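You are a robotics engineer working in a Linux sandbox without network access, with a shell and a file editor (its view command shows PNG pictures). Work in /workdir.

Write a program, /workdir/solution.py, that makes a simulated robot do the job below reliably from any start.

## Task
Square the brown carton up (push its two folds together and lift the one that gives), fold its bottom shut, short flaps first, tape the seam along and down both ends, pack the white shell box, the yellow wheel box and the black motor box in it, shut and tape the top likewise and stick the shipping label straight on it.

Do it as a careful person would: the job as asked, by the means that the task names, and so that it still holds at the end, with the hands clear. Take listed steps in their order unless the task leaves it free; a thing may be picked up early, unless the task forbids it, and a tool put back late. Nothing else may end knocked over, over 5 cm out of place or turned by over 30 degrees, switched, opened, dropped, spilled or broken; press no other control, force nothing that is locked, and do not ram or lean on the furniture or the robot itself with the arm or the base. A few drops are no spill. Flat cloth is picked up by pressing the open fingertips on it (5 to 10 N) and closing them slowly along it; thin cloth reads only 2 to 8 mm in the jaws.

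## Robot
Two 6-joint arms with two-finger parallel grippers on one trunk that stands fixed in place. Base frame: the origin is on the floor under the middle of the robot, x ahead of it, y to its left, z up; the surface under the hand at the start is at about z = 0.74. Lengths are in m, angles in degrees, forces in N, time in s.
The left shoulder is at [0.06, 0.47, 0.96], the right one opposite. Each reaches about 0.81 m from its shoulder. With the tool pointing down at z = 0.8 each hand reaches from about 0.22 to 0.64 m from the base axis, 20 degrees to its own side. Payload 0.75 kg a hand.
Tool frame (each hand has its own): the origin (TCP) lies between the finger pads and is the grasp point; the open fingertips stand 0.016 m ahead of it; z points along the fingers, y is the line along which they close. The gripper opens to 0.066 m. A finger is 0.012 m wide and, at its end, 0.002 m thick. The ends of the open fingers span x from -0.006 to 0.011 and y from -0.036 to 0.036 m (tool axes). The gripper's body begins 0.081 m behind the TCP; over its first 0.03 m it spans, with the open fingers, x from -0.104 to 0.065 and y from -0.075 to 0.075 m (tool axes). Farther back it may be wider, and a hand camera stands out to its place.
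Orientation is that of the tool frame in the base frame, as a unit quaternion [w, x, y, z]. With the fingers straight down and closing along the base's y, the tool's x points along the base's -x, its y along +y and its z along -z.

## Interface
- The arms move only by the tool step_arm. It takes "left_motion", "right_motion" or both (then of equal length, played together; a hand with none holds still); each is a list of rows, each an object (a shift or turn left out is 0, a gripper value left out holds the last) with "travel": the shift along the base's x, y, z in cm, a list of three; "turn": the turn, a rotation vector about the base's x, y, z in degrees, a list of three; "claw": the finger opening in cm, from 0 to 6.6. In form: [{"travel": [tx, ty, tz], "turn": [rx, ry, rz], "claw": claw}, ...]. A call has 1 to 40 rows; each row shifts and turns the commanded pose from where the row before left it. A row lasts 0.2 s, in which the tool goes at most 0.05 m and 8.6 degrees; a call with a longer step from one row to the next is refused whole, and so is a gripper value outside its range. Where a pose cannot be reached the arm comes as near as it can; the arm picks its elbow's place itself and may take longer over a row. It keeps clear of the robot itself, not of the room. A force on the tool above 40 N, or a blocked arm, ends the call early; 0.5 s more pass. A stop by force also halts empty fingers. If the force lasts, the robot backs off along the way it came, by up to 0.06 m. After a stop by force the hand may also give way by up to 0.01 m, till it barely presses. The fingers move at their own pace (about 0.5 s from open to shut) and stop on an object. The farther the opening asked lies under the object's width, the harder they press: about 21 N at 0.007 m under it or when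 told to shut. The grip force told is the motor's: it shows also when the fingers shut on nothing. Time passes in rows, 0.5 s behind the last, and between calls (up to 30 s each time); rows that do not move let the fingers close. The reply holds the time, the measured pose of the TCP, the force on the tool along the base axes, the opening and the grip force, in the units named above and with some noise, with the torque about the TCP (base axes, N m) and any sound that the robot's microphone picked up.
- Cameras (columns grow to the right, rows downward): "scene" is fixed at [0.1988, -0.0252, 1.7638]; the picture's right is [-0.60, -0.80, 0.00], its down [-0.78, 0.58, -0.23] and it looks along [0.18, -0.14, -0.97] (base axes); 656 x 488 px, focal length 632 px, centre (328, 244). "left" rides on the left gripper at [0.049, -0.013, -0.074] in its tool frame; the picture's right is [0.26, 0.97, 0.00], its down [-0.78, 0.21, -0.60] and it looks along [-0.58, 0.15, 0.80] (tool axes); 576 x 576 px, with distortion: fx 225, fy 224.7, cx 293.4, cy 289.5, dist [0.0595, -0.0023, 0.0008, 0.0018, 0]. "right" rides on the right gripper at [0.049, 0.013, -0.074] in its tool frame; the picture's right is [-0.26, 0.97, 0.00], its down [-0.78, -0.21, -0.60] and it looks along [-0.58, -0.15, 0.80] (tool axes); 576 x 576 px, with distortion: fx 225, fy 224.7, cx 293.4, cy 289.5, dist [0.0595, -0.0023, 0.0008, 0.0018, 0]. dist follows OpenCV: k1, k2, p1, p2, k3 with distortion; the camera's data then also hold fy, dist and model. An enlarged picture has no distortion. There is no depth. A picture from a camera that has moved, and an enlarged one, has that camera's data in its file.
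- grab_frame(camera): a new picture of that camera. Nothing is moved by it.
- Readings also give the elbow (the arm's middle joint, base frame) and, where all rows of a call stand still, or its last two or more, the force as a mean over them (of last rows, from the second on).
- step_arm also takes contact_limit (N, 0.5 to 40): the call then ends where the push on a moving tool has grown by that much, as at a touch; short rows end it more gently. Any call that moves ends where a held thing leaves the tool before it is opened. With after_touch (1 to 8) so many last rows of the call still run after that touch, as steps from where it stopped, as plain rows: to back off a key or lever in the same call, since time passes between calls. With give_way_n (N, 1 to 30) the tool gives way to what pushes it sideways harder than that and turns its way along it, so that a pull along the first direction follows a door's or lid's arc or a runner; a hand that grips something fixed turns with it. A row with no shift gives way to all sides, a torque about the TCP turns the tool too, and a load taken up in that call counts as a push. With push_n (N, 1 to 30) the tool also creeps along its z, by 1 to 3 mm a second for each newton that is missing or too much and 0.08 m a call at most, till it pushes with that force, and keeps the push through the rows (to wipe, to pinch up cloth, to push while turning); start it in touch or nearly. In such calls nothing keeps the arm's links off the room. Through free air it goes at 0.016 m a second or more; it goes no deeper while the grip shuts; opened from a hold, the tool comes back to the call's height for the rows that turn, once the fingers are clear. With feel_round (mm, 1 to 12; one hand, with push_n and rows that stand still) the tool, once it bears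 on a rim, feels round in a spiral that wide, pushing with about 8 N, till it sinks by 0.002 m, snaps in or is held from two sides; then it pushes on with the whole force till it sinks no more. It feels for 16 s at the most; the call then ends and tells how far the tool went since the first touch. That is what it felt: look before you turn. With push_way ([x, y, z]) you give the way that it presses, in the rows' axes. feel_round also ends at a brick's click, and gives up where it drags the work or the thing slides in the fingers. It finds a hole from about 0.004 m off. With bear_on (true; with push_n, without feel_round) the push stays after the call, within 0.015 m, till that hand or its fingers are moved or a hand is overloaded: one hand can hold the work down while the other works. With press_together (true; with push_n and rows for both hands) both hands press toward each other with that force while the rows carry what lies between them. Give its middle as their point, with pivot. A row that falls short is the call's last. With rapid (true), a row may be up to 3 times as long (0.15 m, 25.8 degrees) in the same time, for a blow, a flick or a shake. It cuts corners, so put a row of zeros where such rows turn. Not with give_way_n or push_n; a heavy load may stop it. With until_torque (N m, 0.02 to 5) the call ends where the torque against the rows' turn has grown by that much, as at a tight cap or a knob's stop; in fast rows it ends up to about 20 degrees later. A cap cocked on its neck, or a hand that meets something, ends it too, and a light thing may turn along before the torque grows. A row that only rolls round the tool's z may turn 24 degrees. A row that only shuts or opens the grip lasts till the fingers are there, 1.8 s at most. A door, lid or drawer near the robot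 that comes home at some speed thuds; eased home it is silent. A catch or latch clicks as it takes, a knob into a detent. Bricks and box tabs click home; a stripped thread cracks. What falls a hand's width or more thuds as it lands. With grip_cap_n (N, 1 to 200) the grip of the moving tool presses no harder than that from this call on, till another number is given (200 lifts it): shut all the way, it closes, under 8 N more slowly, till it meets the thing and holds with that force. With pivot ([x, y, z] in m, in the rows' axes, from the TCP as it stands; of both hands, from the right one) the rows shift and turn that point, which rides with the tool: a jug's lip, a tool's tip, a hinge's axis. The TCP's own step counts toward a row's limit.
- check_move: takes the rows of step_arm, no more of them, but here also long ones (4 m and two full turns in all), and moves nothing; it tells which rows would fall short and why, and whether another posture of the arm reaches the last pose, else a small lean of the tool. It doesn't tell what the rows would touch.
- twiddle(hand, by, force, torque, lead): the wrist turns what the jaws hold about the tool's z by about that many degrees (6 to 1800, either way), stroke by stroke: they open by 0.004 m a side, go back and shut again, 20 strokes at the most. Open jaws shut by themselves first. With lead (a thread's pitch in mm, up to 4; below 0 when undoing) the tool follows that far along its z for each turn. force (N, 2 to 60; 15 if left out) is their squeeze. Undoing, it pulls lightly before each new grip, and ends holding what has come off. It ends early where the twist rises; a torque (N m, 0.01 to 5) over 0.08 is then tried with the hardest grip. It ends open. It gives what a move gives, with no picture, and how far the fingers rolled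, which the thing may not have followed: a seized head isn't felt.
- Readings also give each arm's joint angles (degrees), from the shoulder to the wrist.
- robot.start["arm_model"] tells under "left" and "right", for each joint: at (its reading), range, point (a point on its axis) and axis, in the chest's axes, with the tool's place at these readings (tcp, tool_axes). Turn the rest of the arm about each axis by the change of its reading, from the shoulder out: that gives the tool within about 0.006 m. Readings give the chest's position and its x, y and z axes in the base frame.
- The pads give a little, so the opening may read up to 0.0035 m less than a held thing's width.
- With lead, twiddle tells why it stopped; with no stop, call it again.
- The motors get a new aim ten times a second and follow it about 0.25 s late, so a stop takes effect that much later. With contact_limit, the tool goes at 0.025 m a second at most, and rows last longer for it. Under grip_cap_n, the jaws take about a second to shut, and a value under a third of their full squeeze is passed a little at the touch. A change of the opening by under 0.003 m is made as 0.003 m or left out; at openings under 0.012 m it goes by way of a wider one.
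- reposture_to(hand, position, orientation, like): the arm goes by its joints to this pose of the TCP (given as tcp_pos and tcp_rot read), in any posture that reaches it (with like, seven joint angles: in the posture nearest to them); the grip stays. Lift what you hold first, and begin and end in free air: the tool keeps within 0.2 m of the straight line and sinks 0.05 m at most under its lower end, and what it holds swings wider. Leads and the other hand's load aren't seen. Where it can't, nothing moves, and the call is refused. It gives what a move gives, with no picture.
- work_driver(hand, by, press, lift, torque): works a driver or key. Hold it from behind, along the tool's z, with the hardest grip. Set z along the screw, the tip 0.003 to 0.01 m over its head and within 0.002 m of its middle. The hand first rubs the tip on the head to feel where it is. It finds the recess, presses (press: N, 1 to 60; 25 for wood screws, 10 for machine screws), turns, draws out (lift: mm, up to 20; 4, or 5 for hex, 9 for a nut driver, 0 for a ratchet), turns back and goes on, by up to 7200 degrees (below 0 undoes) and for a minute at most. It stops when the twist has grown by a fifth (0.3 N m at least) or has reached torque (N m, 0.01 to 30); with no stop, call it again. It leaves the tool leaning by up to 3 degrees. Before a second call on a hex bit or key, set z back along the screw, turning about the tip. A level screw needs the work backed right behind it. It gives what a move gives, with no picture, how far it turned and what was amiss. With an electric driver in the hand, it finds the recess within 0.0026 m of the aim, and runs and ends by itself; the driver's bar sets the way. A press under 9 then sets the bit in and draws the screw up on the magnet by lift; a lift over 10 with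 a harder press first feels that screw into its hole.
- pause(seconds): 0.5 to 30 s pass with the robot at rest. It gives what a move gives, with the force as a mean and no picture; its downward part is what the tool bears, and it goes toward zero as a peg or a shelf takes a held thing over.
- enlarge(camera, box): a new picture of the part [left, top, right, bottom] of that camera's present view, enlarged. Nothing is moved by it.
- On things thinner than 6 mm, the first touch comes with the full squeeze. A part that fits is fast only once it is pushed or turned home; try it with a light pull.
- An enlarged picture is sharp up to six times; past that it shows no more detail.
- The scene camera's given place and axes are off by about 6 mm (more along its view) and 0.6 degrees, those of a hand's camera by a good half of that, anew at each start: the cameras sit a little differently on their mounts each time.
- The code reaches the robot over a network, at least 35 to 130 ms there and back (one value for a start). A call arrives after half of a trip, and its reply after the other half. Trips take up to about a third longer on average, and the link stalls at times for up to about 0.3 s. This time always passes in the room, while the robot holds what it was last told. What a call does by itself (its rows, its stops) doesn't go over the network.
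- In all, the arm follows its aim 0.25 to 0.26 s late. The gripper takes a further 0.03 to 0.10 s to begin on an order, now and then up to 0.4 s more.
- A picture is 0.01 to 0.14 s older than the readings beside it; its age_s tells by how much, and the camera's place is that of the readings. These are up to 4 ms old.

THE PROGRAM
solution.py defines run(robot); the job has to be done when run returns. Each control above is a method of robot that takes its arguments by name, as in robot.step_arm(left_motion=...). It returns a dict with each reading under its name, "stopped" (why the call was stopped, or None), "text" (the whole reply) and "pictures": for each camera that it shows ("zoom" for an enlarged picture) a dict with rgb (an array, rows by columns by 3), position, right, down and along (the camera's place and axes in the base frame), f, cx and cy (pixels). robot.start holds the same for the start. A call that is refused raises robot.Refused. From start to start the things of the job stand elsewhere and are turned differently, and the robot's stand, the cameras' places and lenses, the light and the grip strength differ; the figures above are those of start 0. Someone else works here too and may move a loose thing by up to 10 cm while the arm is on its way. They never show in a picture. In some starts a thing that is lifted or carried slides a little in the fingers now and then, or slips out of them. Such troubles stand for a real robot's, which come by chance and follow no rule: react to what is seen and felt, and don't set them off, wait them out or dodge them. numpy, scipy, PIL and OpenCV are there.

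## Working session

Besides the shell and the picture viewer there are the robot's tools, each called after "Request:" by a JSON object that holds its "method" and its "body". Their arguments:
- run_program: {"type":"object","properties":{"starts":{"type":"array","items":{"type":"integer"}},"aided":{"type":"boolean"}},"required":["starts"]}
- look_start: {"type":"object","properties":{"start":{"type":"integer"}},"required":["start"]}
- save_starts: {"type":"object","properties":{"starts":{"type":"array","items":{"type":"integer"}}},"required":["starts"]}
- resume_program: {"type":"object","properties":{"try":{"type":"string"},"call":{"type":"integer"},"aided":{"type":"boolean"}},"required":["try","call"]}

Start 0 reads:
t: 0.0
left_tcp_pos: [0.3499, 0.0541, 0.9653]
left_tcp_rot: [-0.004, 0.0, 1.0, 0.007]
left_ft_force: [-0.1, 0.1, -0.5]
left_torque: [-0.01, -0.03, 0.01]
left_opening: 0.0661
left_gripper_force: 0.0
left_joint angles: [55.1, 32.3, 0.0, 60.9, 0.0, 87.8, 55.0]
left_elbow: [0.1801, 0.297, 1.182]
right_tcp_pos: [0.4409, -0.338, 1.0476]
right_tcp_rot: [-0.004, -0.001, 1.0, -0.001]
right_ft_force: [-0.5, -0.2, -0.1]
right_torque: [0.0, 0.01, 0.0]
right_opening: 0.0661
right_gripper_force: 0.0
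right_joint angles: [19.1, 8.9, 0.0, 81.1, 0.1, 90.6, 18.9]
right_elbow: [0.1592, -0.436, 1.247]
chest position: [-0.0001, 0.0001, 0.9598]
chest axes: [[1.0, 0.0, 0.0], [0.0, 1.0, 0.0], [0.0, 0.0, 1.0]]
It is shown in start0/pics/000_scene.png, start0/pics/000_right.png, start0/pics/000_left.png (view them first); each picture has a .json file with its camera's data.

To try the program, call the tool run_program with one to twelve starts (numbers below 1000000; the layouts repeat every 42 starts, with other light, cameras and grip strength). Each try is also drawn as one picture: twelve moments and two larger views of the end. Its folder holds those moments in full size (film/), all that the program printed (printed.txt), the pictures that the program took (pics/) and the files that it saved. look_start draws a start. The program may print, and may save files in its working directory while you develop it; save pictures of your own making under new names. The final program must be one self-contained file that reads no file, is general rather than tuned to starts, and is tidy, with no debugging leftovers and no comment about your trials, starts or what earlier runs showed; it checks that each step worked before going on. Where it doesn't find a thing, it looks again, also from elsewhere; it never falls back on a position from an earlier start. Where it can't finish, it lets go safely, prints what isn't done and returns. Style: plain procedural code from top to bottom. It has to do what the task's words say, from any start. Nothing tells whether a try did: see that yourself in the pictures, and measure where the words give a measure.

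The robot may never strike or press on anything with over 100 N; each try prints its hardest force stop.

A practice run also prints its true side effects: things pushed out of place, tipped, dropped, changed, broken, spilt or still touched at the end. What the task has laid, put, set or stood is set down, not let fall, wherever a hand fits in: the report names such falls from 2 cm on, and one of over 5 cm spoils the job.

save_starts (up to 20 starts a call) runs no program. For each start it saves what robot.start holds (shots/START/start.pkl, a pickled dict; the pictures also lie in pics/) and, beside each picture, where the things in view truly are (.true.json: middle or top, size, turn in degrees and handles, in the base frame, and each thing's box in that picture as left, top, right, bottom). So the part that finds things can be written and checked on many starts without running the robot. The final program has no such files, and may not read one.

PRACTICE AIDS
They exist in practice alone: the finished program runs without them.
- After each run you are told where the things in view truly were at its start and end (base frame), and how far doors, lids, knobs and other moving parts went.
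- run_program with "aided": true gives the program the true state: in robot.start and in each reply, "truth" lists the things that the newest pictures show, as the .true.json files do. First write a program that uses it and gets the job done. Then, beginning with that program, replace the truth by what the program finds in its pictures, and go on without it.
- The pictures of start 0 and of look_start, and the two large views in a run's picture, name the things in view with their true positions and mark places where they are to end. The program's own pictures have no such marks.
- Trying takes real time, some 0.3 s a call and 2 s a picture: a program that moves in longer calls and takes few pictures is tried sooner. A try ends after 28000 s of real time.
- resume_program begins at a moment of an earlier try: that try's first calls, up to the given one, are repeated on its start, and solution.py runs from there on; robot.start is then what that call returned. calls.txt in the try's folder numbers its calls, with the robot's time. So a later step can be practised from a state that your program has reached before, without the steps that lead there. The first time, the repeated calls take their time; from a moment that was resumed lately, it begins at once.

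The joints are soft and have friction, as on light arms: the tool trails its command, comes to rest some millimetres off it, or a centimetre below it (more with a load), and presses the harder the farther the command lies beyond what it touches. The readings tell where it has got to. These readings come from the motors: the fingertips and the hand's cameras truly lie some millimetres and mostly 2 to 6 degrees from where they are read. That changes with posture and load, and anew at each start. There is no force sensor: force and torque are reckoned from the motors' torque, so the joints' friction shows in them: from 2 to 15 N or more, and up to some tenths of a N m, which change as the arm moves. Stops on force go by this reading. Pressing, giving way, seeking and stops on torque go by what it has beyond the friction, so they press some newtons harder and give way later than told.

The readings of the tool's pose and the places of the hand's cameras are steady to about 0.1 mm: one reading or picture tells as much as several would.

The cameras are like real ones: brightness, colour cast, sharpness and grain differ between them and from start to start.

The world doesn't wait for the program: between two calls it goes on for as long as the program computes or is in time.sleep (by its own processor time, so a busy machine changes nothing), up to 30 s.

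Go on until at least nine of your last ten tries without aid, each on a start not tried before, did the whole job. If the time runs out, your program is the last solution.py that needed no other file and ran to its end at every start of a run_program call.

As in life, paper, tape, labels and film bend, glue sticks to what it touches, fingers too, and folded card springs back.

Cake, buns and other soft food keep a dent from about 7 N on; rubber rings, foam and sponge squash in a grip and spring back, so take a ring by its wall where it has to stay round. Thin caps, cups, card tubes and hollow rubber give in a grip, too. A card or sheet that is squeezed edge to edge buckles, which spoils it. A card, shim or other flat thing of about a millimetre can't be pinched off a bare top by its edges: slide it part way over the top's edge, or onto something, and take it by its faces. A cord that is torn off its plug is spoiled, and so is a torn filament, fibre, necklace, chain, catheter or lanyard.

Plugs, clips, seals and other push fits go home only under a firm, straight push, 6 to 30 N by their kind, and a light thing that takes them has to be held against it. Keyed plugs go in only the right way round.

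```bash
cd /workdir; ls -laR . | head -50; nproc; free -g; python3 -c "import sys; print(sys.version)"; pip list 2>/dev/null | head -50
```

```text
.:
total 16
drwxr-xr-x  4 agent agent 4096 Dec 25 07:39 .
drwxr-xr-x 22 root  root  4096 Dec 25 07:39 ..
drwxr-xr-x  2 agent agent 4096 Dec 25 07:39 pics
drwxr-xr-x  3 agent agent 4096 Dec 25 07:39 start0

./pics:
total 8
drwxr-xr-x 2 agent agent 4096 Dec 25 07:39 .
drwxr-xr-x 4 agent agent 4096 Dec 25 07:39 ..

./start0:
total 12
drwxr-xr-x 3 agent agent 4096 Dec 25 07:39 .
drwxr-xr-x 4 agent agent 4096 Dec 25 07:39 ..
drwxr-xr-x 2 agent agent 4096 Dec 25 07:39 pics

./start0/pics:
total 1496
drwxr-xr-x 2 agent agent   4096 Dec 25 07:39 .
drwxr-xr-x 3 agent agent   4096 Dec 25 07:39 ..
-rw-r--r-- 1 agent agent    276 Jan  1  1970 000_left.json
-rw-r--r-- 1 agent agent 510158 Jan  1  1970 000_left.png
-rw-r--r-- 1 agent agent    277 Jan  1  1970 000_right.json
-rw-r--r-- 1 agent agent 473768 Jan  1  1970 000_right.png
-rw-r--r-- 1 agent agent    199 Jan  1  1970 000_scene.json
-rw-r--r-- 1 agent agent 520210 Jan  1  1970 000_scene.png
2
               total        used        free      shared  buff/cache   available
Mem:               3           0           3           0           0           3
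Swap:              0           0           0
3.13.15 (main, Aug  5 2026, 12:25:43) [GCC 15.3.0]
```

View /workdir/start0/pics/000_scene.png

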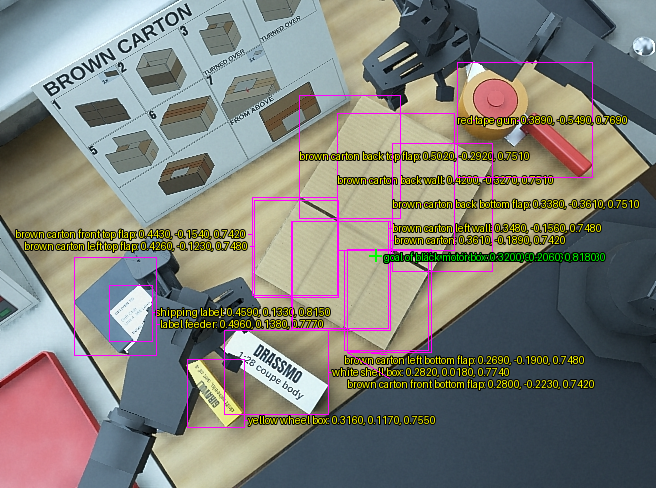

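View /workdir/start0/pics/000_right.png

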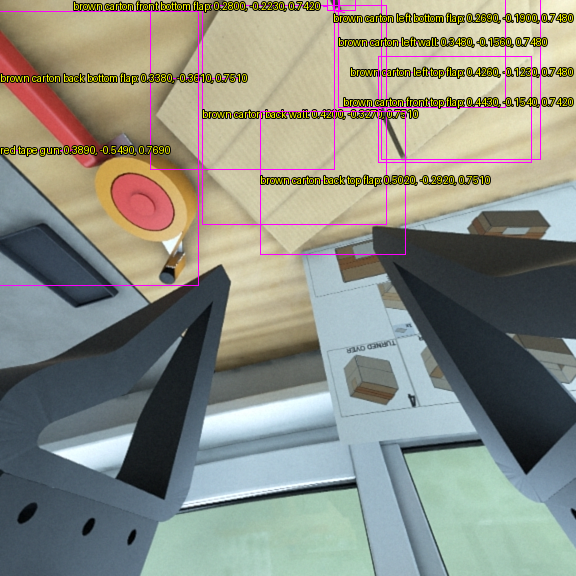

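View /workdir/start0/pics/000_left.png

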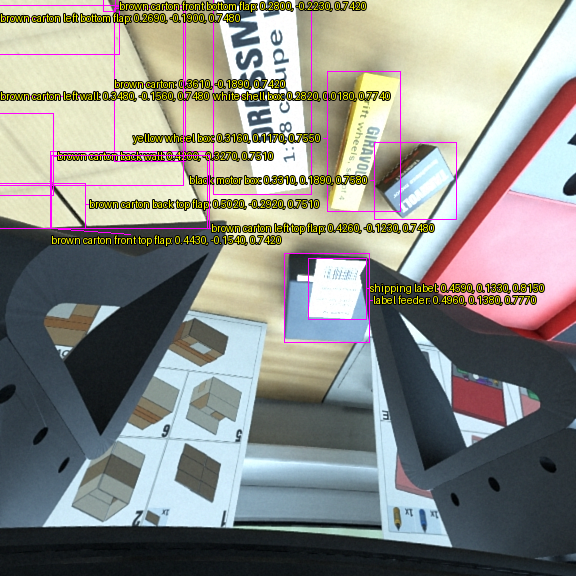

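Request:
{"method": "save_starts", "body": {"starts": [0,1,2,3,4,5,6,7,8,9,10,11,12,13,14,15,16,17,18,19]}}

```text
shots/0: start.pkl, pics/000_scene.true.json, pics/000_right.true.json, pics/000_left.true.json
shots/1: start.pkl, pics/000_scene.true.json, pics/000_right.true.json, pics/000_left.true.json
shots/2: start.pkl, pics/000_scene.true.json, pics/000_right.true.json, pics/000_left.true.json
shots/3: start.pkl, pics/000_scene.true.json, pics/000_right.true.json, pics/000_left.true.json
shots/4: start.pkl, pics/000_scene.true.json, pics/000_right.true.json, pics/000_left.true.json
shots/5: start.pkl, pics/000_scene.true.json, pics/000_right.true.json, pics/000_left.true.json
shots/6: start.pkl, pics/000_scene.true.json, pics/000_right.true.json, pics/000_left.true.json
shots/7: start.pkl, pics/000_scene.true.json, pics/000_right.true.json, pics/000_left.true.json
shots/8: start.pkl, pics/000_scene.true.json, pics/000_right.true.json, pics/000_left.true.json
shots/9: start.pkl, pics/000_scene.true.json, pics/000_right.true.json, pics/000_left.true.json
shots/10: start.pkl, pics/000_scene.true.json, pics/000_right.true.json, pics/000_left.true.json
shots/11: start.pkl, pics/000_scene.true.json, pics/000_right.true.json, pics/000_left.true.json
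shots/12: start.pkl, pics/000_scene.true.json, pics/000_right.true.json, pics/000_left.true.json
shots/13: start.pkl, pics/000_scene.true.json, pics/000_right.true.json, pics/000_left.true.json
shots/14: start.pkl, pics/000_scene.true.json, pics/000_right.true.json, pics/000_left.true.json
shots/15: start.pkl, pics/000_scene.true.json, pics/000_right.true.json, pics/000_left.true.json
shots/16: start.pkl, pics/000_scene.true.json, pics/000_right.true.json, pics/000_left.true.json
shots/17: start.pkl, pics/000_scene.true.json, pics/000_right.true.json, pics/000_left.true.json
shots/18: start.pkl, pics/000_scene.true.json, pics/000_right.true.json, pics/000_left.true.json
shots/19: start.pkl, pics/000_scene.true.json, pics/000_right.true.json, pics/000_left.true.json
```

```bash
cd /workdir; cat start0/pics/*.json; python3 -c "
import numpy, scipy, cv2, PIL
print(numpy.__version__, scipy.__version__, cv2.__version__, PIL.__version__)
try:
    import matplotlib; print('mpl')
except Exception as e: print(e)
try:
    import mujoco; print('mj')
except Exception as e: print(e)
"
```

```text
{"position": [0.3013, 0.0405, 1.0385], "right": [-0.2561, 0.9665, 0.0156], "down": [0.7817, 0.1976, 0.5915], "along": [0.5686, 0.1636, -0.8061], "f": 225.0, "cx": 293.4, "cy": 289.5, "fy": 224.7, "dist": [0.0595, -0.0023, 0.0008, 0.0018, 0], "model": "radial", "age_s": 0.032}{"position": [0.3938, -0.3248, 1.1224], "right": [0.2538, 0.9673, -0.0036], "down": [0.7821, -0.203, 0.5891], "along": [0.5691, -0.1522, -0.808], "f": 225.0, "cx": 293.4, "cy": 289.5, "fy": 224.7, "dist": [0.0595, -0.0023, 0.0008, 0.0018, 0], "model": "radial", "age_s": 0.024}{"position": [0.1988, -0.0252, 1.7638], "right": [-0.5976, -0.8018, 0.0], "down": [-0.7807, 0.5818, -0.2282], "along": [0.183, -0.1364, -0.9736],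 "f": 631.7, "cx": 328.0, "cy": 244.0, "age_s": 0.052}2.3.5 1.16.1 4.12.0 12.3.0
No module named 'matplotlib'
mj
```

Request:
{"method": "save_starts", "body": {"starts": [20,21,22,23,24,25,26,27,28,29,30,31,32,33,34,35,36,37,38,39]}}

```text
shots/20: start.pkl, pics/000_scene.true.json, pics/000_right.true.json, pics/000_left.true.json
shots/21: start.pkl, pics/000_scene.true.json, pics/000_right.true.json, pics/000_left.true.json
shots/22: start.pkl, pics/000_scene.true.json, pics/000_right.true.json, pics/000_left.true.json
shots/23: start.pkl, pics/000_scene.true.json, pics/000_right.true.json, pics/000_left.true.json
shots/24: start.pkl, pics/000_scene.true.json, pics/000_right.true.json, pics/000_left.true.json
shots/25: start.pkl, pics/000_scene.true.json, pics/000_right.true.json, pics/000_left.true.json
shots/26: start.pkl, pics/000_scene.true.json, pics/000_right.true.json, pics/000_left.true.json
shots/27: start.pkl, pics/000_scene.true.json, pics/000_right.true.json, pics/000_left.true.json
shots/28: start.pkl, pics/000_scene.true.json, pics/000_right.true.json, pics/000_left.true.json
shots/29: start.pkl, pics/000_scene.true.json, pics/000_right.true.json, pics/000_left.true.json
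shots/30: start.pkl, pics/000_scene.true.json, pics/000_right.true.json, pics/000_left.true.json
shots/31: start.pkl, pics/000_scene.true.json, pics/000_right.true.json, pics/000_left.true.json
shots/32: start.pkl, pics/000_scene.true.json, pics/000_right.true.json, pics/000_left.true.json
shots/33: start.pkl, pics/000_scene.true.json, pics/000_right.true.json, pics/000_left.true.json
shots/34: start.pkl, pics/000_scene.true.json, pics/000_right.true.json, pics/000_left.true.json
shots/35: start.pkl, pics/000_scene.true.json, pics/000_right.true.json, pics/000_left.true.json
shots/36: start.pkl, pics/000_scene.true.json, pics/000_right.true.json, pics/000_left.true.json
shots/37: start.pkl, pics/000_scene.true.json, pics/000_right.true.json, pics/000_left.true.json
shots/38: start.pkl, pics/000_scene.true.json, pics/000_right.true.json, pics/000_left.true.json
shots/39: start.pkl, pics/000_scene.true.json, pics/000_right.true.json, pics/000_left.true.json
```

```bash
cd /workdir; ls shots/0 shots/0/pics; python3 -c "
import json
for c in ['scene']:
    d=json.load(open(f'shots/0/pics/000_{c}.true.json'))
    if isinstance(d,dict):
        for k,v in d.items(): print(k,v)
    else:
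        for v in d: print(v)
import pickle
s=pickle.load(open('shots/0/start.pkl','rb'))
for k,v in s.items():
    if k!='pictures': print(k,':',v)
for k,v in s['pictures'].items(): print(k,{a:(b if a!='rgb' else b.shape) for a,b in v.items()})
"
```

```text
shots/0:
pics
start.pkl

shots/0/pics:
000_left.json
000_left.png
000_left.true.json
000_right.json
000_right.png
000_right.true.json
000_scene.json
000_scene.png
000_scene.true.json
time_s 0.0
things [{'name': 'brown carton', 'centre': [0.361, -0.189, 0.742], 'size': [0.22, 0.101, 0.004], 'yaw': -67.0, 'tilt': 0, 'foot_top_z': [0.74, 0.743], 'box': [291, 221, 390, 330]}, {'name': 'white shell box', 'centre': [0.282, 0.018, 0.774], 'size': [0.16, 0.05, 0.068], 'yaw': -160.0, 'tilt': 0, 'foot_top_z': [0.74, 0.808], 'box': [224, 330, 328, 414]}, {'name': 'brown carton inside', 'top': [0.32, -0.206, 0.818], 'size': [0.208, 0.138], 'yaw': -67.0}, {'name': 'yellow wheel box', 'centre': [0.316, 0.117, 0.755], 'size': [0.112, 0.032, 0.03], 'yaw': 4.0, 'tilt': 0, 'foot_top_z': [0.74, 0.77], 'box': [187, 359, 244, 427]}, {'name': 'black motor box', 'centre': [0.331, 0.189, 0.758], 'size': [0.058, 0.042, 0.036], 'yaw': -32.0, 'tilt': 0, 'foot_top_z': [0.74, 0.776]}, {'name': 'shipping label', 'centre': [0.459, 0.133, 0.815], 'size': [0.06, 0.09, 0.0], 'yaw': -82.0, 'tilt': 0, 'foot_top_z': [0.814, 0.816], 'box': [109, 285, 152, 341]}, {'name': 'label feeder', 'centre': [0.496, 0.138, 0.777], 'size': [0.12, 0.118, 0.075], 'yaw': -82.0, 'tilt': 0, 'foot_top_z': [0.74, 0.815], 'box': [74, 257, 156, 355]}, {'name': 'brown carton left top flap', 'centre': [0.426, -0.123, 0.748], 'handles': [[0.453, -0.112, 0.748]], 'moves': 'turns', 'axis': [-0.39, 0.92, -0.03], 'pivot': [0.391, -0.138, 0.748], 'now': 0.0, 'shut_open': [90.0, 0.0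], 'box': [254, 200, 338, 297]}, {'name': 'brown carton back wall', 'centre': [0.42, -0.327, 0.751], 'moves': 'turns', 'axis': [-0.92, -0.39, 0.0], 'pivot': [0.463, -0.428, 0.749], 'now': 178.0, 'shut_open': [90.0, 0.0], 'box': [337, 113, 454, 250]}, {'name': 'brown carton left wall', 'centre': [0.348, -0.156, 0.748], 'moves': 'turns', 'axis': [-0.92, -0.39, 0.0], 'pivot': [0.377, -0.225, 0.749], 'now': 2.0, 'shut_open': [90.0, 0.0], 'box': [292, 221, 388, 328]}, {'name': 'brown carton back top flap', 'centre': [0.502, -0.292, 0.751], 'handles': [[0.529, -0.28, 0.751]], 'moves': 'turns', 'axis': [-0.39, 0.92, 0.0], 'pivot': [0.467, -0.307, 0.751], 'now': 0.0, 'shut_open': [90.0, 0.0], 'box': [299, 95, 400, 218]}, {'name': 'brown carton back bottom flap', 'centre': [0.338, -0.361, 0.751], 'handles': [[0.325, -0.406, 0.751]], 'moves': 'turns', 'axis': [0.39, -0.92, 0.0], 'pivot': [0.373, -0.347, 0.751], 'now': 0.0, 'shut_open': [90.0, 0.0], 'box': [392, 143, 492, 271]}, {'name': 'brown carton front top flap', 'centre': [0.443, -0.154, 0.742], 'handles': [[0.471, -0.142, 0.742]], 'moves': 'turns', 'axis': [0.39, -0.92, 0.0], 'pivot': [0.408, -0.169, 0.742], 'now': 0.0, 'shut_open': [90.0, 0.0], 'box': [252, 197, 337, 295]}, {'name': 'brown carton left bottom flap', 'centre': [0.269, -0.19, 0.748], 'handles': [[0.251, -0.223, 0.749]], 'moves': 'turns', 'axis': [0.39, -0.92, 0.03], 'pivot': [0.305, -0.175, 0.748], 'now': 0.0, 'shut_open': [90.0, 0.0], 'box': [344, 250, 428, 350]}, {'name': 'red tape gun', 'centre': [0.389, -0.549, 0.769], 'size': [0.307, 0.125, 0.058], 'yaw': 7.0, 'tilt': 0, 'foot_top_z': [0.74, 0.798], 'handles': [[0.298, -0.578, 0.769]], 'box': [457, 62, 592, 177]}, {'name': 'brown carton front bottom flap', 'centre': [0.28, -0.223, 0.742], 'handles': [[0.238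, -0.202, 0.742]], 'moves': 'turns', 'axis': [-0.39, 0.92, 0.0], 'pivot': [0.315, -0.209, 0.742], 'now': 0.0, 'shut_open': [90.0, 0.0], 'box': [347, 249, 431, 352]}]
stopped : None
text : t: 0.0
left_tcp_pos: [0.3499, 0.0541, 0.9653]
left_tcp_rot: [-0.004, 0.0, 1.0, 0.007]
left_ft_force: [-0.1, 0.1, -0.5]
left_torque: [-0.01, -0.03, 0.01]
left_opening: 0.0661
left_gripper_force: 0.0
left_joint angles: [55.1, 32.3, 0.0, 60.9, 0.0, 87.8, 55.0]
left_elbow: [0.1801, 0.297, 1.182]
right_tcp_pos: [0.4409, -0.338, 1.0476]
right_tcp_rot: [-0.004, -0.001, 1.0, -0.001]
right_ft_force: [-0.5, -0.2, -0.1]
right_torque: [0.0, 0.01, 0.0]
right_opening: 0.0661
right_gripper_force: 0.0
right_joint angles: [19.1, 8.9, 0.0, 81.1, 0.1, 90.6, 18.9]
right_elbow: [0.1592, -0.436, 1.247]
chest position: [-0.0001, 0.0001, 0.9598]
chest axes: [[1.0, 0.0, 0.0], [0.0, 1.0, 0.0], [0.0, 0.0, 1.0]]
t : 0.0
left_tcp_pos : [0.3499, 0.0541, 0.9653]
left_tcp_rot : [-0.004, 0.0, 1.0, 0.007]
left_ft_force : [-0.1, 0.1, -0.5]
left_torque : [-0.01, -0.03, 0.01]
left_opening : 0.0661
left_gripper_force : 0.0
left_joint angles : [55.1, 32.3, 0.0, 60.9, 0.0, 87.8, 55.0]
left_elbow : [0.1801, 0.297, 1.182]
right_tcp_pos : [0.4409, -0.338, 1.0476]
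right_tcp_rot : [-0.004, -0.001, 1.0, -0.001]
right_ft_force : [-0.5, -0.2, -0.1]
right_torque : [0.0, 0.01, 0.0]
right_opening : 0.0661
right_gripper_force : 0.0
right_joint angles : [19.1, 8.9, 0.0, 81.1, 0.1, 90.6, 18.9]
right_elbow : [0.1592, -0.436, 1.247]
chest position : [-0.0001, 0.0001, 0.9598]
chest axes : [[1.0, 0.0, 0.0], [0.0, 1.0, 0.0], [0.0, 0.0, 1.0]]
arm_model : {'left': {'at': [55.11, 32.31, 0.0, 60.87, 0.04, 87.76, 55.03], 'range': [[-175.0, 175.0], [-104.0, 70.0], [0.0, 0.0], [2.0, 178.0], [-175.0, 175.0], [-105.0, 126.0], [-175.0, 175.0]], 'point': [[0.06, 0.47, -0.048], [0.06, 0.47, 0.0], [0.06, 0.47, 0.0], [0.1805, 0.2972, 0.2217], [0.2947, 0.1334, 0.2106], [0.3518, 0.0515, 0.2051], [0.3508, 0.0529, 0.1003]], 'axis': [[0.0, 0.0, -1.0], [0.8203, 0.5719, 0.0], [0.0, 0.0, 0.0], [0.8203, 0.5719, 0.0], [-0.5711, 0.819, 0.0555], [0.8203, 0.572, -0.0006], [0.01, -0.0132, 0.9999]], 'slides': [False, False, False, False, False, False, False], 'tcp': [0.3499, 0.0541, 0.0053], 'tool_axes': [[-1.0, 0.0005, 0.0092], [0.0006, 0.9999, 0.0132], [-0.0092, 0.0132, -0.9999]]}, 'right': {'at': [19.06, 8.86, 0.0, 81.11, 0.1, 90.58, 18.92], 'range': [[-175.0, 175.0], [-104.0, 70.0], [0.0, 0.0], [2.0, 178.0], [-175.0, 175.0], [-105.0, 126.0], [-175.0, 175.0]], 'point': [[0.06, -0.47, -0.0481], [0.06, -0.47, 0.0], [0.06, -0.47, 0.0], [0.1593, -0.4357, 0.2873], [0.3483, -0.3704, 0.2874], [0.4428, -0.3377, 0.2874], [0.4418, -0.3379, 0.1827]], 'axis': [[0.0, 0.0, 1.0], [-0.3266, 0.9452, 0.0], [0.0, 0.0, 0.0], [-0.3266, 0.9452, 0.0], [0.9452, 0.3266, 0.0006], [-0.3266, 0.9452, 0.0018], [-0.0096, -0.0014, -1.0]], 'slides': [False, False, False, False, False, False, False], 'tcp': [0.441, -0.338, 0.0877], 'tool_axes': [[-1.0, -0.0016, 0.0088], [-0.0016, 1.0, -0.0014], [-0.0088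, -0.0014, -1.0]]}}
scene {'position': array([ 0.1988, -0.0252,  1.7638]), 'right': array([-0.5976, -0.8018,  0.    ]), 'down': array([-0.7807,  0.5818, -0.2282]), 'along': array([ 0.183 , -0.1364, -0.9736]), 'f': 631.7, 'cx': 328.0, 'cy': 244.0, 'age_s': 0.052, 'rgb': (488, 656, 3)}
right {'position': array([ 0.3938, -0.3248,  1.1224]), 'right': array([ 0.2538,  0.9673, -0.0036]), 'down': array([ 0.7821, -0.203 ,  0.5891]), 'along': array([ 0.5691, -0.1522, -0.808 ]), 'f': 225.0, 'cx': 293.4, 'cy': 289.5, 'fy': 224.7, 'dist': array([ 0.0595, -0.0023,  0.0008,  0.0018,  0.    ]), 'model': 'radial', 'age_s': 0.024, 'rgb': (576, 576, 3)}
left {'position': array([0.3013, 0.0405, 1.0385]), 'right': array([-0.2561,  0.9665,  0.0156]), 'down': array([0.7817, 0.1976, 0.5915]), 'along': array([ 0.5686,  0.1636, -0.8061]), 'f': 225.0, 'cx': 293.4, 'cy': 289.5, 'fy': 224.7, 'dist': array([ 0.0595, -0.0023,  0.0008,  0.0018,  0.    ]), 'model': 'radial', 'age_s': 0.032, 'rgb': (576, 576, 3)}
```

View /workdir/shots/0/pics/000_scene.png

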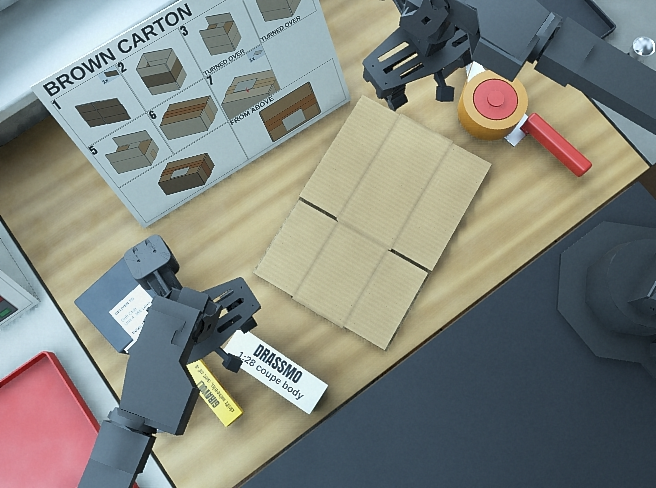

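Request:
{"method": "save_starts", "body": {"starts": [40,41,42,43,44,45,46,47,48,49,50,51,52,53,54,55,56,57,58,59]}}

```text
shots/40: start.pkl, pics/000_scene.true.json, pics/000_right.true.json, pics/000_left.true.json
shots/41: start.pkl, pics/000_scene.true.json, pics/000_right.true.json, pics/000_left.true.json
shots/42: start.pkl, pics/000_scene.true.json, pics/000_right.true.json, pics/000_left.true.json
shots/43: start.pkl, pics/000_scene.true.json, pics/000_right.true.json, pics/000_left.true.json
shots/44: start.pkl, pics/000_scene.true.json, pics/000_right.true.json, pics/000_left.true.json
shots/45: start.pkl, pics/000_scene.true.json, pics/000_right.true.json, pics/000_left.true.json
shots/46: start.pkl, pics/000_scene.true.json, pics/000_right.true.json, pics/000_left.true.json
shots/47: start.pkl, pics/000_scene.true.json, pics/000_right.true.json, pics/000_left.true.json
shots/48: start.pkl, pics/000_scene.true.json, pics/000_right.true.json, pics/000_left.true.json
shots/49: start.pkl, pics/000_scene.true.json, pics/000_right.true.json, pics/000_left.true.json
shots/50: start.pkl, pics/000_scene.true.json, pics/000_right.true.json, pics/000_left.true.json
shots/51: start.pkl, pics/000_scene.true.json, pics/000_right.true.json, pics/000_left.true.json
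shots/52: start.pkl, pics/000_scene.true.json, pics/000_right.true.json, pics/000_left.true.json
shots/53: start.pkl, pics/000_scene.true.json, pics/000_right.true.json, pics/000_left.true.json
shots/54: start.pkl, pics/000_scene.true.json, pics/000_right.true.json, pics/000_left.true.json
shots/55: start.pkl, pics/000_scene.true.json, pics/000_right.true.json, pics/000_left.true.json
shots/56: start.pkl, pics/000_scene.true.json, pics/000_right.true.json, pics/000_left.true.json
shots/57: start.pkl, pics/000_scene.true.json, pics/000_right.true.json, pics/000_left.true.json
shots/58: start.pkl, pics/000_scene.true.json, pics/000_right.true.json, pics/000_left.true.json
shots/59: start.pkl, pics/000_scene.true.json, pics/000_right.true.json, pics/000_left.true.json
```

```bash
cd /workdir; mkdir -p dev/out; cat > dev/sheet.py <<'E'
import sys, cv2, numpy as np
def sheet(paths, out, cols=3, scale=1.0, labels=None):
    ims=[cv2.imread(p) if isinstance(p,str) else p for p in paths]
    ims=[cv2.resize(i,None,fx=scale,fy=scale,interpolation=cv2.INTER_AREA if scale<1 else cv2.INTER_CUBIC) for i in ims]
    h=max(i.shape[0] for i in ims); w=max(i.shape[1] for i in ims)
    rows=(len(ims)+cols-1)//cols
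    S=np.zeros((rows*h,cols*w,3),np.uint8)
    for k,i in enumerate(ims):
        r,c=divmod(k,cols)
        S[r*h:r*h+i.shape[0],c*w:c*w+i.shape[1]]=i
        lab=labels[k] if labels else (paths[k][-28:] if isinstance(paths[k],str) else str(k))
        cv2.putText(S,lab,(c*w+4,r*h+16),0,0.5,(0,0,0),3);cv2.putText(S,lab,(c*w+4,r*h+16),0,0.5,(0,255,255),1)
    cv2.imwrite(out,S)
if __name__=='__main__':
    sheet(sys.argv[4:],sys.argv[1],int(sys.argv[2]),float(sys.argv[3]))
E
python3 dev/sheet.py dev/out/a.png 3 0.9 shots/{1,2,3,4,5,6,7,8,9}/pics/000_scene.png
python3 -c "
import json,pickle,numpy as np
for s in range(40):
    T={}
    for c in ['scene','left','right']:
        for t in json.load(open(f'shots/{s}/pics/000_{c}.true.json'))['things']: T[t['name']]=t
    st=pickle.load(open(f'shots/{s}/start.pkl','rb'))
    def f(n):
        t=T.get(n)
        if not t: return '-'
        c=t.get('centre',t.get('top'))
        return '(%.2f,%.2f,%.3f)%4d'%(*c,t['yaw'])
    print(s,'cart',f('brown carton inside'),'W',f('white shell box'),'Y',f('yellow wheel box'),'B',f('black motor box'),'gun',f('red tape gun'),'feed',f('label feeder'))
"
```

```text
0 cart (0.32,-0.21,0.818) -67 W (0.28,0.02,0.774)-160 Y (0.32,0.12,0.755)   4 B (0.33,0.19,0.758) -32 gun (0.39,-0.55,0.769)   7 feed (0.50,0.14,0.777) -82
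1 cart (0.38,-0.15,0.818) -91 W (0.48,0.03,0.774)  -6 Y (0.30,0.15,0.755) -90 B (0.42,0.27,0.758) -38 gun - feed (0.57,0.18,0.777) -86
2 cart (0.32,-0.22,0.818) -95 W (0.46,-0.05,0.774)-176 Y (0.32,-0.01,0.755)-122 B (0.43,0.10,0.758) 174 gun (0.44,-0.60,0.769)   7 feed (0.57,0.12,0.777) -91
3 cart (0.32,-0.12,0.818) -95 W (0.29,0.13,0.774) -87 Y (0.39,0.13,0.755) -79 B (0.41,0.28,0.758)  31 gun - feed (0.52,0.16,0.777) -92
4 cart (0.39,-0.07,0.818) -98 W (0.43,0.10,0.774)  12 Y (0.38,0.21,0.755)   3 B (0.36,0.28,0.758) 162 gun - feed (0.58,0.23,0.777) -90
5 cart (0.41,-0.09,0.818) -71 W (0.39,0.13,0.774) -28 Y (0.48,0.25,0.755) 143 B (0.36,0.29,0.758) 179 gun - feed (0.62,0.21,0.777) -89
6 cart (0.36,-0.06,0.818) -90 W (0.40,0.14,0.774)   0 Y (0.42,0.26,0.755)-145 B (0.31,0.23,0.758)  74 gun - feed (0.56,0.26,0.777) -86
7 cart (0.27,-0.13,0.818) -86 W (0.34,0.07,0.774)   6 Y (0.30,0.18,0.755) -28 B (0.48,0.03,0.758) -54 gun - feed (0.50,0.20,0.777)-102
8 cart (0.23,-0.02,0.818) -86 W (0.38,0.16,0.774) -15 Y (0.39,0.28,0.755)  78 B (0.26,0.28,0.758) 158 gun - feed (0.52,0.30,0.777) -81
9 cart (0.42,-0.08,0.818) -95 W (0.41,0.11,0.774)  -3 Y (0.28,0.27,0.755)-107 B (0.42,0.25,0.758)  49 gun - feed (0.57,0.21,0.777) -96
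10 cart (0.36,-0.26,0.818) -75 W (0.40,-0.02,0.774) 140 Y (0.41,0.12,0.755) -44 B (0.54,-0.06,0.758) 160 gun - feed -
11 cart (0.39,-0.11,0.818) -90 W (0.38,0.06,0.774) 167 Y (0.35,0.15,0.755)  -4 B (0.35,0.26,0.758)  74 gun - feed (0.55,0.20,0.777) -90
12 cart (0.34,-0.14,0.818) -73 W (0.36,0.04,0.774)   0 Y (0.40,0.18,0.755)  62 B (0.26,0.24,0.758)-179 gun (0.44,-0.50,0.769)   7 feed (0.54,0.13,0.777)-101
13 cart (0.29,-0.16,0.818) -73 W (0.34,0.07,0.774)  -8 Y (0.33,0.21,0.755)  46 B (0.44,0.28,0.758) 114 gun (0.44,-0.50,0.769)   7 feed (0.57,0.09,0.777)-102
14 cart (0.35,-0.14,0.818) -58 W (0.39,0.09,0.774)-177 Y (0.31,0.21,0.755) 171 B (0.26,0.08,0.758)  85 gun - feed (0.56,0.18,0.777) -80
15 cart (0.25,-0.20,0.818) -81 W (0.44,-0.01,0.774) -23 Y (0.26,0.02,0.755)-168 B (0.28,0.17,0.758) -52 gun (0.39,-0.55,0.769)   7 feed (0.49,0.16,0.777) -82
16 cart (0.30,-0.27,0.818) -65 W (0.48,-0.04,0.774) -12 Y (0.31,0.05,0.755)  -8 B (0.38,0.13,0.758) 121 gun (0.44,-0.60,0.769)   7 feed (0.51,0.10,0.777) -89
17 cart (0.34,-0.06,0.818) -90 W (0.43,0.10,0.774) 179 Y (0.31,0.17,0.755) 163 B (0.28,0.34,0.758)-175 gun - feed (0.50,0.24,0.777) -90
18 cart (0.34,-0.22,0.818) -68 W (0.47,-0.00,0.774)   0 Y (0.31,0.07,0.755)  26 B (0.28,0.19,0.758) 110 gun (0.39,-0.55,0.769)   7 feed (0.47,0.15,0.777) -78
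19 cart (0.38,-0.20,0.818) -97 W (0.41,-0.02,0.774)  -8 Y (0.26,-0.03,0.755)  23 B (0.33,0.10,0.758)-133 gun - feed (0.51,0.11,0.777) -83
20 cart (0.42,-0.07,0.818) -90 W (0.36,0.33,0.774)   2 Y (0.45,0.12,0.755)   3 B (0.57,0.14,0.758)  54 gun (0.44,-0.45,0.769)   7 feed -
21 cart (0.37,-0.10,0.818) -78 W (0.46,0.12,0.774)-174 Y (0.38,0.25,0.755)-106 B (0.23,0.21,0.758)  52 gun - feed (0.50,0.24,0.777) -95
22 cart (0.38,-0.14,0.818) -91 W (0.39,0.03,0.774)   9 Y (0.45,0.13,0.755)  81 B (0.36,0.23,0.758)  -4 gun - feed (0.60,0.14,0.777) -90
23 cart (0.41,-0.16,0.818) -78 W (0.53,0.02,0.774)-177 Y (0.37,0.08,0.755) -34 B (0.35,0.26,0.758)  -5 gun - feed (0.54,0.20,0.777)-101
24 cart (0.44,-0.21,0.818) -72 W (0.45,-0.01,0.774)  11 Y (0.36,0.07,0.755) 180 B (0.44,0.15,0.758)   7 gun - feed (0.57,0.11,0.777) -86
25 cart (0.36,-0.09,0.818) -85 W (0.29,0.09,0.774)  -4 Y (0.27,0.21,0.755) -74 B (0.33,0.34,0.758)  81 gun - feed (0.44,0.23,0.777) -95
26 cart (0.38,-0.09,0.818) -77 W (0.48,0.11,0.774)  -9 Y (0.30,0.10,0.755) 115 B (0.34,0.22,0.758) -21 gun - feed (0.50,0.24,0.777) -70
27 cart (0.41,-0.06,0.818) -86 W (0.49,0.14,0.774) -29 Y (0.30,0.13,0.755) 106 B (0.40,0.26,0.758) -70 gun - feed (0.52,0.31,0.777) -88
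28 cart (0.33,-0.04,0.818)-104 W (0.29,0.13,0.774)   0 Y (0.29,0.21,0.755)-178 B (0.52,0.09,0.758)  -5 gun - feed (0.52,0.26,0.777) -95
29 cart (0.43,-0.16,0.818) -87 W (0.56,0.02,0.774)   0 Y (0.45,0.15,0.755)   3 B (0.33,0.10,0.758) -61 gun (0.49,-0.55,0.769)   7 feed (0.61,0.15,0.777) -87
30 cart (0.35,-0.16,0.818) -74 W (0.48,0.09,0.774) 167 Y (0.42,0.21,0.755) 130 B (0.29,0.21,0.758) -42 gun - feed (0.56,0.21,0.777) -95
31 cart (0.30,-0.04,0.818)-103 W (0.51,0.13,0.774)  -6 Y (0.31,0.25,0.755) -10 B (0.27,0.34,0.758) -62 gun (0.39,-0.40,0.769)   7 feed (0.50,0.28,0.777) -83
32 cart (0.38,-0.06,0.818) -67 W (0.56,0.17,0.774)  21 Y (0.35,0.16,0.755) 122 B (0.37,0.30,0.758) -63 gun (0.49,-0.40,0.769)   7 feed (0.55,0.31,0.777) -84
33 cart (0.34,-0.21,0.818) -82 W (0.36,-0.02,0.774)-167 Y (0.23,-0.00,0.755)  93 B (0.32,0.17,0.758) 109 gun (0.39,-0.55,0.769)   7 feed (0.46,0.12,0.777) -80
34 cart (0.35,-0.06,0.818) -63 W (0.45,0.16,0.774)  -6 Y (0.33,0.18,0.755)  96 B (0.44,0.26,0.758)-144 gun (0.44,-0.40,0.769)   7 feed (0.55,0.29,0.777) -90
35 cart (0.45,-0.18,0.818) -86 W (0.47,-0.01,0.774)  -7 Y (0.40,0.07,0.755) 172 B (0.48,0.16,0.758) 173 gun - feed (0.62,0.14,0.777) -84
36 cart (0.37,-0.09,0.818) -85 W (0.47,0.07,0.774) 179 Y (0.41,0.17,0.755)-157 B (0.40,0.27,0.758)  76 gun - feed (0.61,0.24,0.777)-106
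37 cart (0.35,-0.11,0.818) -81 W (0.35,0.11,0.774) -28 Y (0.38,0.23,0.755) 159 B (0.57,0.06,0.758) -66 gun (0.44,-0.45,0.769)   7 feed -
38 cart (0.43,-0.20,0.818)-111 W (0.37,-0.02,0.774)   0 Y (0.33,0.05,0.755) 178 B (0.28,0.19,0.758)-110 gun (0.44,-0.60,0.769)   7 feed (0.55,0.10,0.777) -92
39 cart (0.39,-0.11,0.818) -90 W (0.32,0.05,0.774) 177 Y (0.35,0.15,0.755)  -4 B (0.44,0.26,0.758)-163 gun (0.44,-0.50,0.769)   7 feed (0.55,0.20,0.777) -90
```

View /workdir/dev/out/a.png

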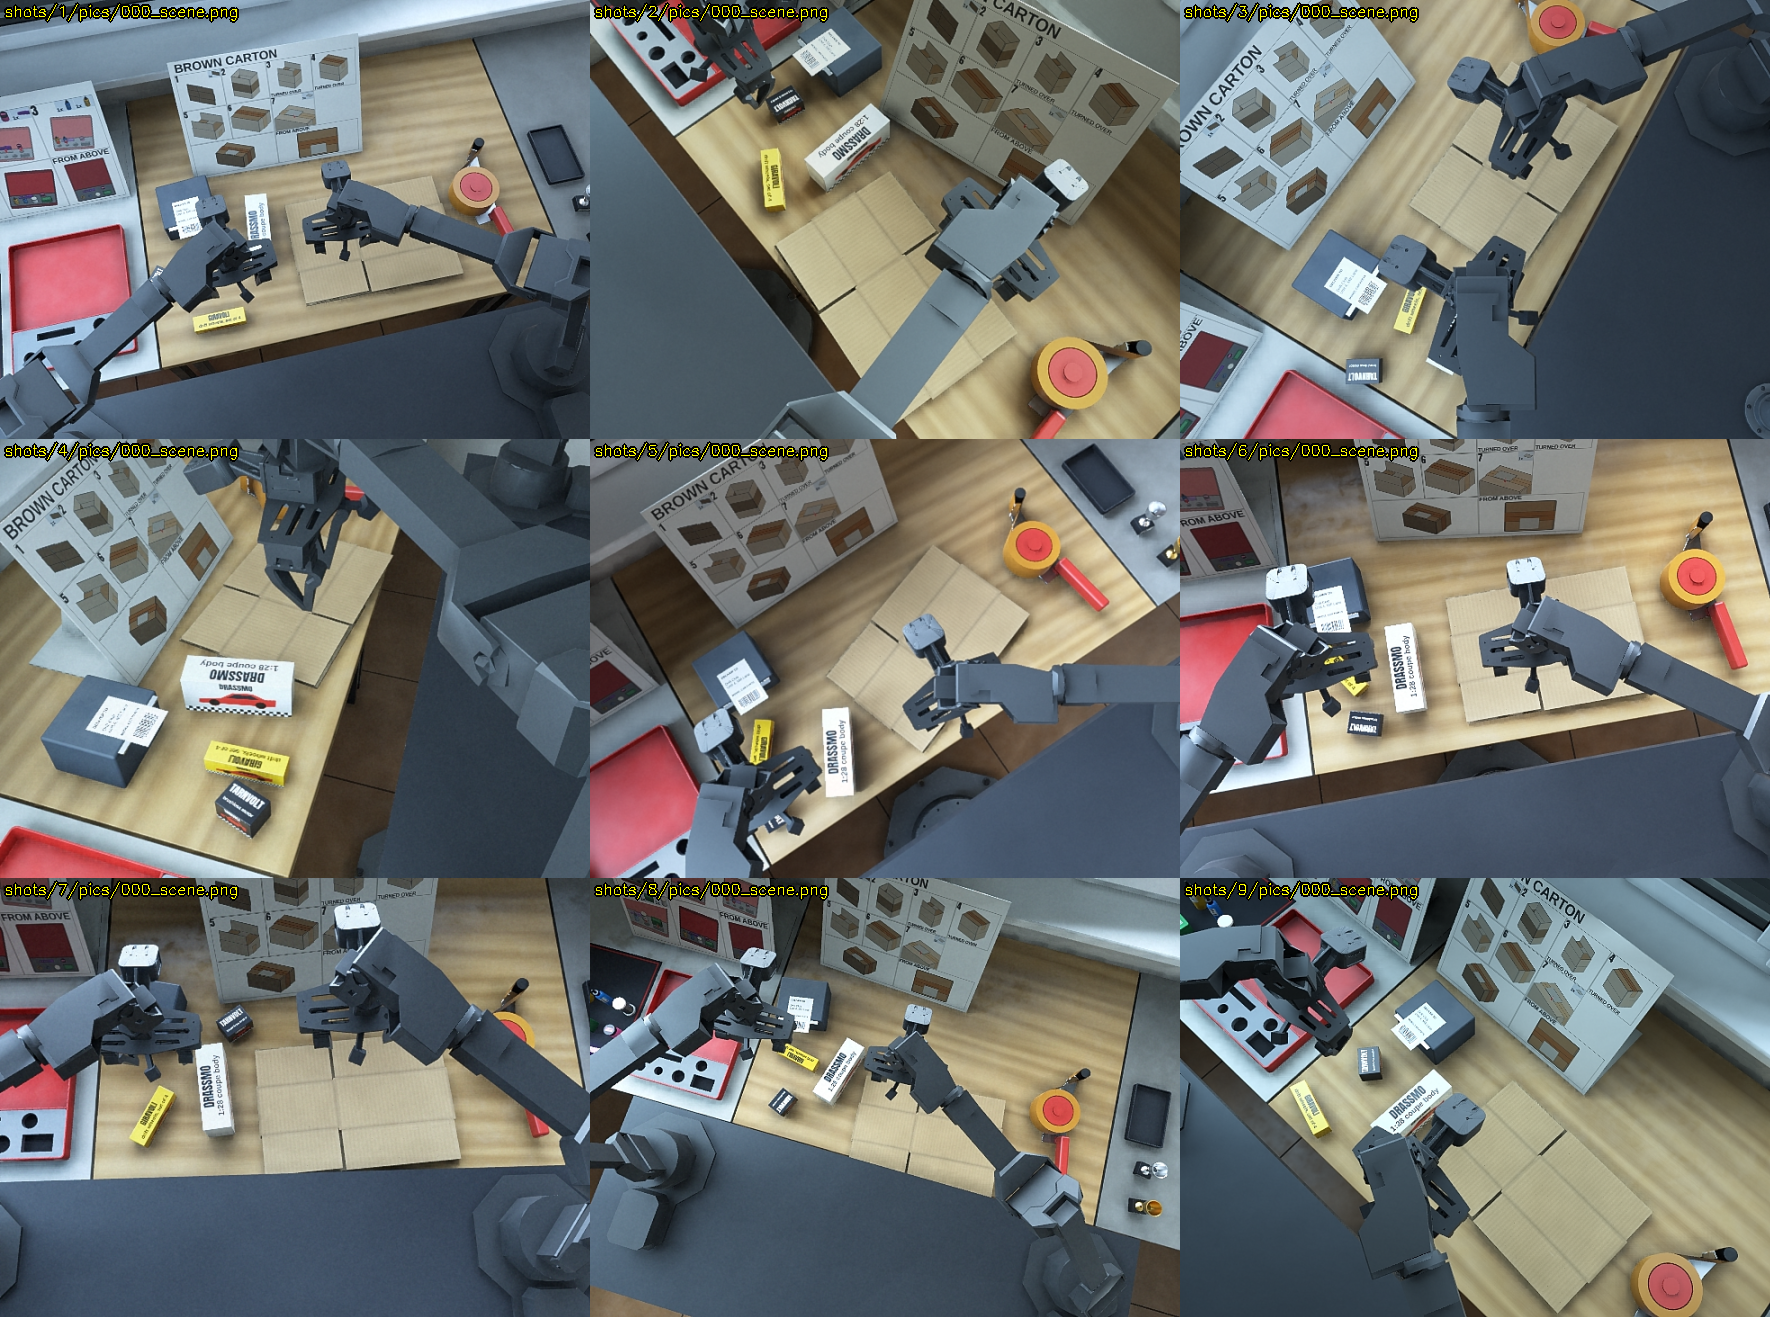

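```bash
cd /workdir; cat > solution.py <<'E'
import numpy as np
def run(robot):
    print(robot.start["truth"])
    print([a for a in dir(robot) if not a.startswith('_')])
    r=robot.step_arm(left_motion=[{"travel":[-0.5,3,1]}]*10, right_motion=[{"travel":[-1.5,1.5,1.5]}]*10)
    print(r["text"]); print(r.keys()); print(r['pictures'].keys())
    r=robot.grab_frame(camera="scene")
    print(r["text"]); print(r.keys())
    robot.enlarge(camera="scene", box=[20,0,360,240])
    robot.enlarge(camera="scene", box=[90,100,230,210])
    robot.enlarge(camera="scene", box=[200,50,340,160])
    robot.enlarge(camera="scene", box=[140,0,280,110])
    robot.enlarge(camera="scene", box=[430,20,610,190])
    robot.enlarge(camera="scene", box=[60,240,200,370])
    r=robot.enlarge(camera="scene", box=[240,80,510,360])
    print(r["text"]); print(r.keys()); print({k:(v if k!='rgb' else v.shape) for k,v in r['pictures']['zoom'].items()})
E
```

```text
(no output)
```

Request:
{"method": "run_program", "body": {"starts": [0], "aided": true}}

```text
start 0: the program ran to its end; ended at 3 s after 9 calls; force stops 0; side effects: none; picture: runs/004_start0/film.png
truly, at the start (base frame, m): brown carton middle [0.361, -0.189, 0.742], turned -67.0 degrees; white shell box middle [0.282, 0.018, 0.774], turned -160.0 degrees; brown carton inside top [0.32, -0.206, 0.818], turned -67.0 degrees; yellow wheel box middle [0.316, 0.117, 0.755], turned 4.0 degrees; black motor box middle [0.331, 0.189, 0.758], turned -32.0 degrees; shipping label middle [0.459, 0.133, 0.815], turned -82.0 degrees; label feeder middle [0.496, 0.138, 0.777], turned -82.0 degrees; brown carton left top flap middle [0.426, -0.123, 0.748], turned to 0.0 degrees (shut 90.0, open 0.0); brown carton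 back wall middle [0.42, -0.327, 0.751], turned to 178.0 degrees (shut 90.0, open 0.0); brown carton left wall middle [0.348, -0.156, 0.748], turned to 2.0 degrees (shut 90.0, open 0.0); brown carton back top flap middle [0.502, -0.292, 0.751], turned to 0.0 degrees (shut 90.0, open 0.0); brown carton back bottom flap middle [0.338, -0.361, 0.751], turned to 0.0 degrees (shut 90.0, open 0.0); brown carton front top flap middle [0.443, -0.154, 0.742], turned to 0.0 degrees (shut 90.0, open 0.0); brown carton left bottom flap middle [0.269, -0.19, 0.748], turned to 0.0 degrees (shut 90.0, open 0.0); red tape gun middle [0.389, -0.549, 0.769], turned 7.0 degrees; brown carton front bottom flap middle [0.28, -0.223, 0.742], turned to 0.0 degrees (shut 90.0, open 0.0)
truly, at the end (base frame, m): brown carton middle [0.361, -0.189, 0.742], turned -67.0 degrees; white shell box middle [0.282, 0.018, 0.774], turned -160.0 degrees; brown carton inside top [0.32, -0.206, 0.818], turned -67.0 degrees; yellow wheel box middle [0.316, 0.117, 0.755], turned 4.0 degrees; black motor box middle [0.331, 0.189, 0.758], turned -32.0 degrees; shipping label middle [0.459, 0.133, 0.815], turned -82.0 degrees; red tote middle [0.375, 0.42, 0.754], turned -90.0 degrees; label feeder middle [0.496, 0.138, 0.777], turned -82.0 degrees
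truly, parts that move: brown carton left top flap turns from 90 (shut) to 0 (open) degrees: 0 at the start, 0 to 0 on the way, 0 at the end; brown carton back wall turns from 90 (shut) to 0 (open) degrees: 178 at the start, 178 to 178 on the way, 178 at the end; brown carton left wall turns from 90 (shut) to 0 (open) degrees: 2 at the start, 2 to 2 on the way, 2 at the end; brown carton back top flap turns from 90 (shut) to 0 (open) degrees: 0 at the start, 0 to 0 on the way, 0 at the end; brown carton back bottom flap turns from 90 (shut) to 0 (open) degrees: 0 at the start, 0 to 0 on the way, 0 at the end; brown carton front top flap turns from 90 (shut) to 0 (open) degrees: 0 at the start, 0 to 0 on the way, 0 at the end; brown carton left bottom flap turns from 90 (shut) to 0 (open) degrees: 0 at the start, 0 to 0 on the way, 0 at the end; brown carton front bottom flap turns from 90 (shut) to 0 (open) degrees: 0 at the start, 0 to 0 on the way, 0 at the end
0.169, 0.742], 'now': 0.0, 'shut_open': [90.0, 0.0]}, {'name': 'brown carton left bottom flap', 'centre': [0.269, -0.19, 0.748], 'handles': [[0.251, -0.223, 0.749]], 'moves': 'turns', 'axis': [0.39, -0.92, 0.03], 'pivot': [0.305, -0.175, 0.748], 'now': 0.0, 'shut_open': [90.0, 0.0]}, {'name': 'red tape gun', 'centre': [0.389, -0.549, 0.769], 'size': [0.307, 0.125, 0.058], 'yaw': 7.0, 'tilt': 0, 'foot_top_z': [0.74, 0.798], 'handles': [[0.298, -0.578, 0.769]]}, {'name': 'brown carton front bottom flap', 'centre': [0.28, -0.223, 0.742], 'handles': [[0.238, -0.202, 0.742]], 'moves': 'turns', 'axis': [-0.39, 0.92, 0.0], 'pivot': [0.315, -0.209, 0.742], 'now': 0.0, 'shut_open': [90.0, 0.0]}]
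['Refused', 'start']
t: 2.6
left_tcp_pos: [0.3065, 0.3518, 1.0702]
left_tcp_rot: [-0.004, 0.001, 1.0, 0.0]
left_ft_force: [5.3, -2.8, 2.5]
left_torque: [-0.09, -0.17, 0.01]
left_opening: 0.0661
left_gripper_force: 0.1
left_joint angles: [25.5, -15.9, 0.0, 104.9, 0.2, 91.5, 25.4]
left_elbow: [0.038, 0.481, 1.265]
right_tcp_pos: [0.2929, -0.1898, 1.1997]
right_tcp_rot: [0.0, -0.002, 1.0, 0.0]
right_ft_force: [-4.3, -6.1, -8.0]
right_torque: [0.13, -0.11, 0.01]
right_opening: 0.0661
right_gripper_force: 0.1
right_joint angles: [50.2, 9.1, 0.0, 50.3, 0.0, 120.6, 50.0]
right_elbow: [0.1282, -0.3881, 1.2472]
left joints allow a turn about the tool's z of: [200.0, -150.0]
right joints allow a turn about the tool's z of: [120.0, -220.0]
chest position: [-0.0001, 0.0001, 0.9598]
chest axes: [[1.0, 0.0, 0.0], [0.0, 1.0, 0.0], [0.0, 0.0, 1.0]]
dict_keys(['stopped', 'text', 't', 'left_tcp_pos', 'left_tcp_rot', 'left_ft_force', 'left_torque', 'left_opening', 'left_gripper_force', 'left_joint angles', 'left_elbow', 'right_tcp_pos', 'right_tcp_rot', 'right_ft_force', 'right_torque', 'right_opening', 'right_gripper_force', 'right_joint angles', 'right_elbow', "left joints allow a turn about the tool's z of", "right joints allow a turn about the tool's z of", 'chest position', 'chest axes', 'truth', 'pictures'])
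dict_keys([])
taken
dict_keys(['stopped', 'text', 'taken', 'truth', 'pictures'])
1.74 times; it has an f, cx and cy of its own
dict_keys(['stopped', 'text', '1.74 times; it has an f, cx and cy of its own', 'truth', 'pictures'])
{'position': array([ 0.1988, -0.0252,  1.7638]), 'right': array([-0.5976, -0.8018,  0.    ]), 'down': array([-0.7807,  0.5818, -0.2282]), 'along': array([ 0.183 , -0.1364, -0.9736]), 'f': 1100.9, 'cx': 246.1, 'cy': 285.8, 'age_s': 0.05, 'rgb': (488, 656, 3)}
```

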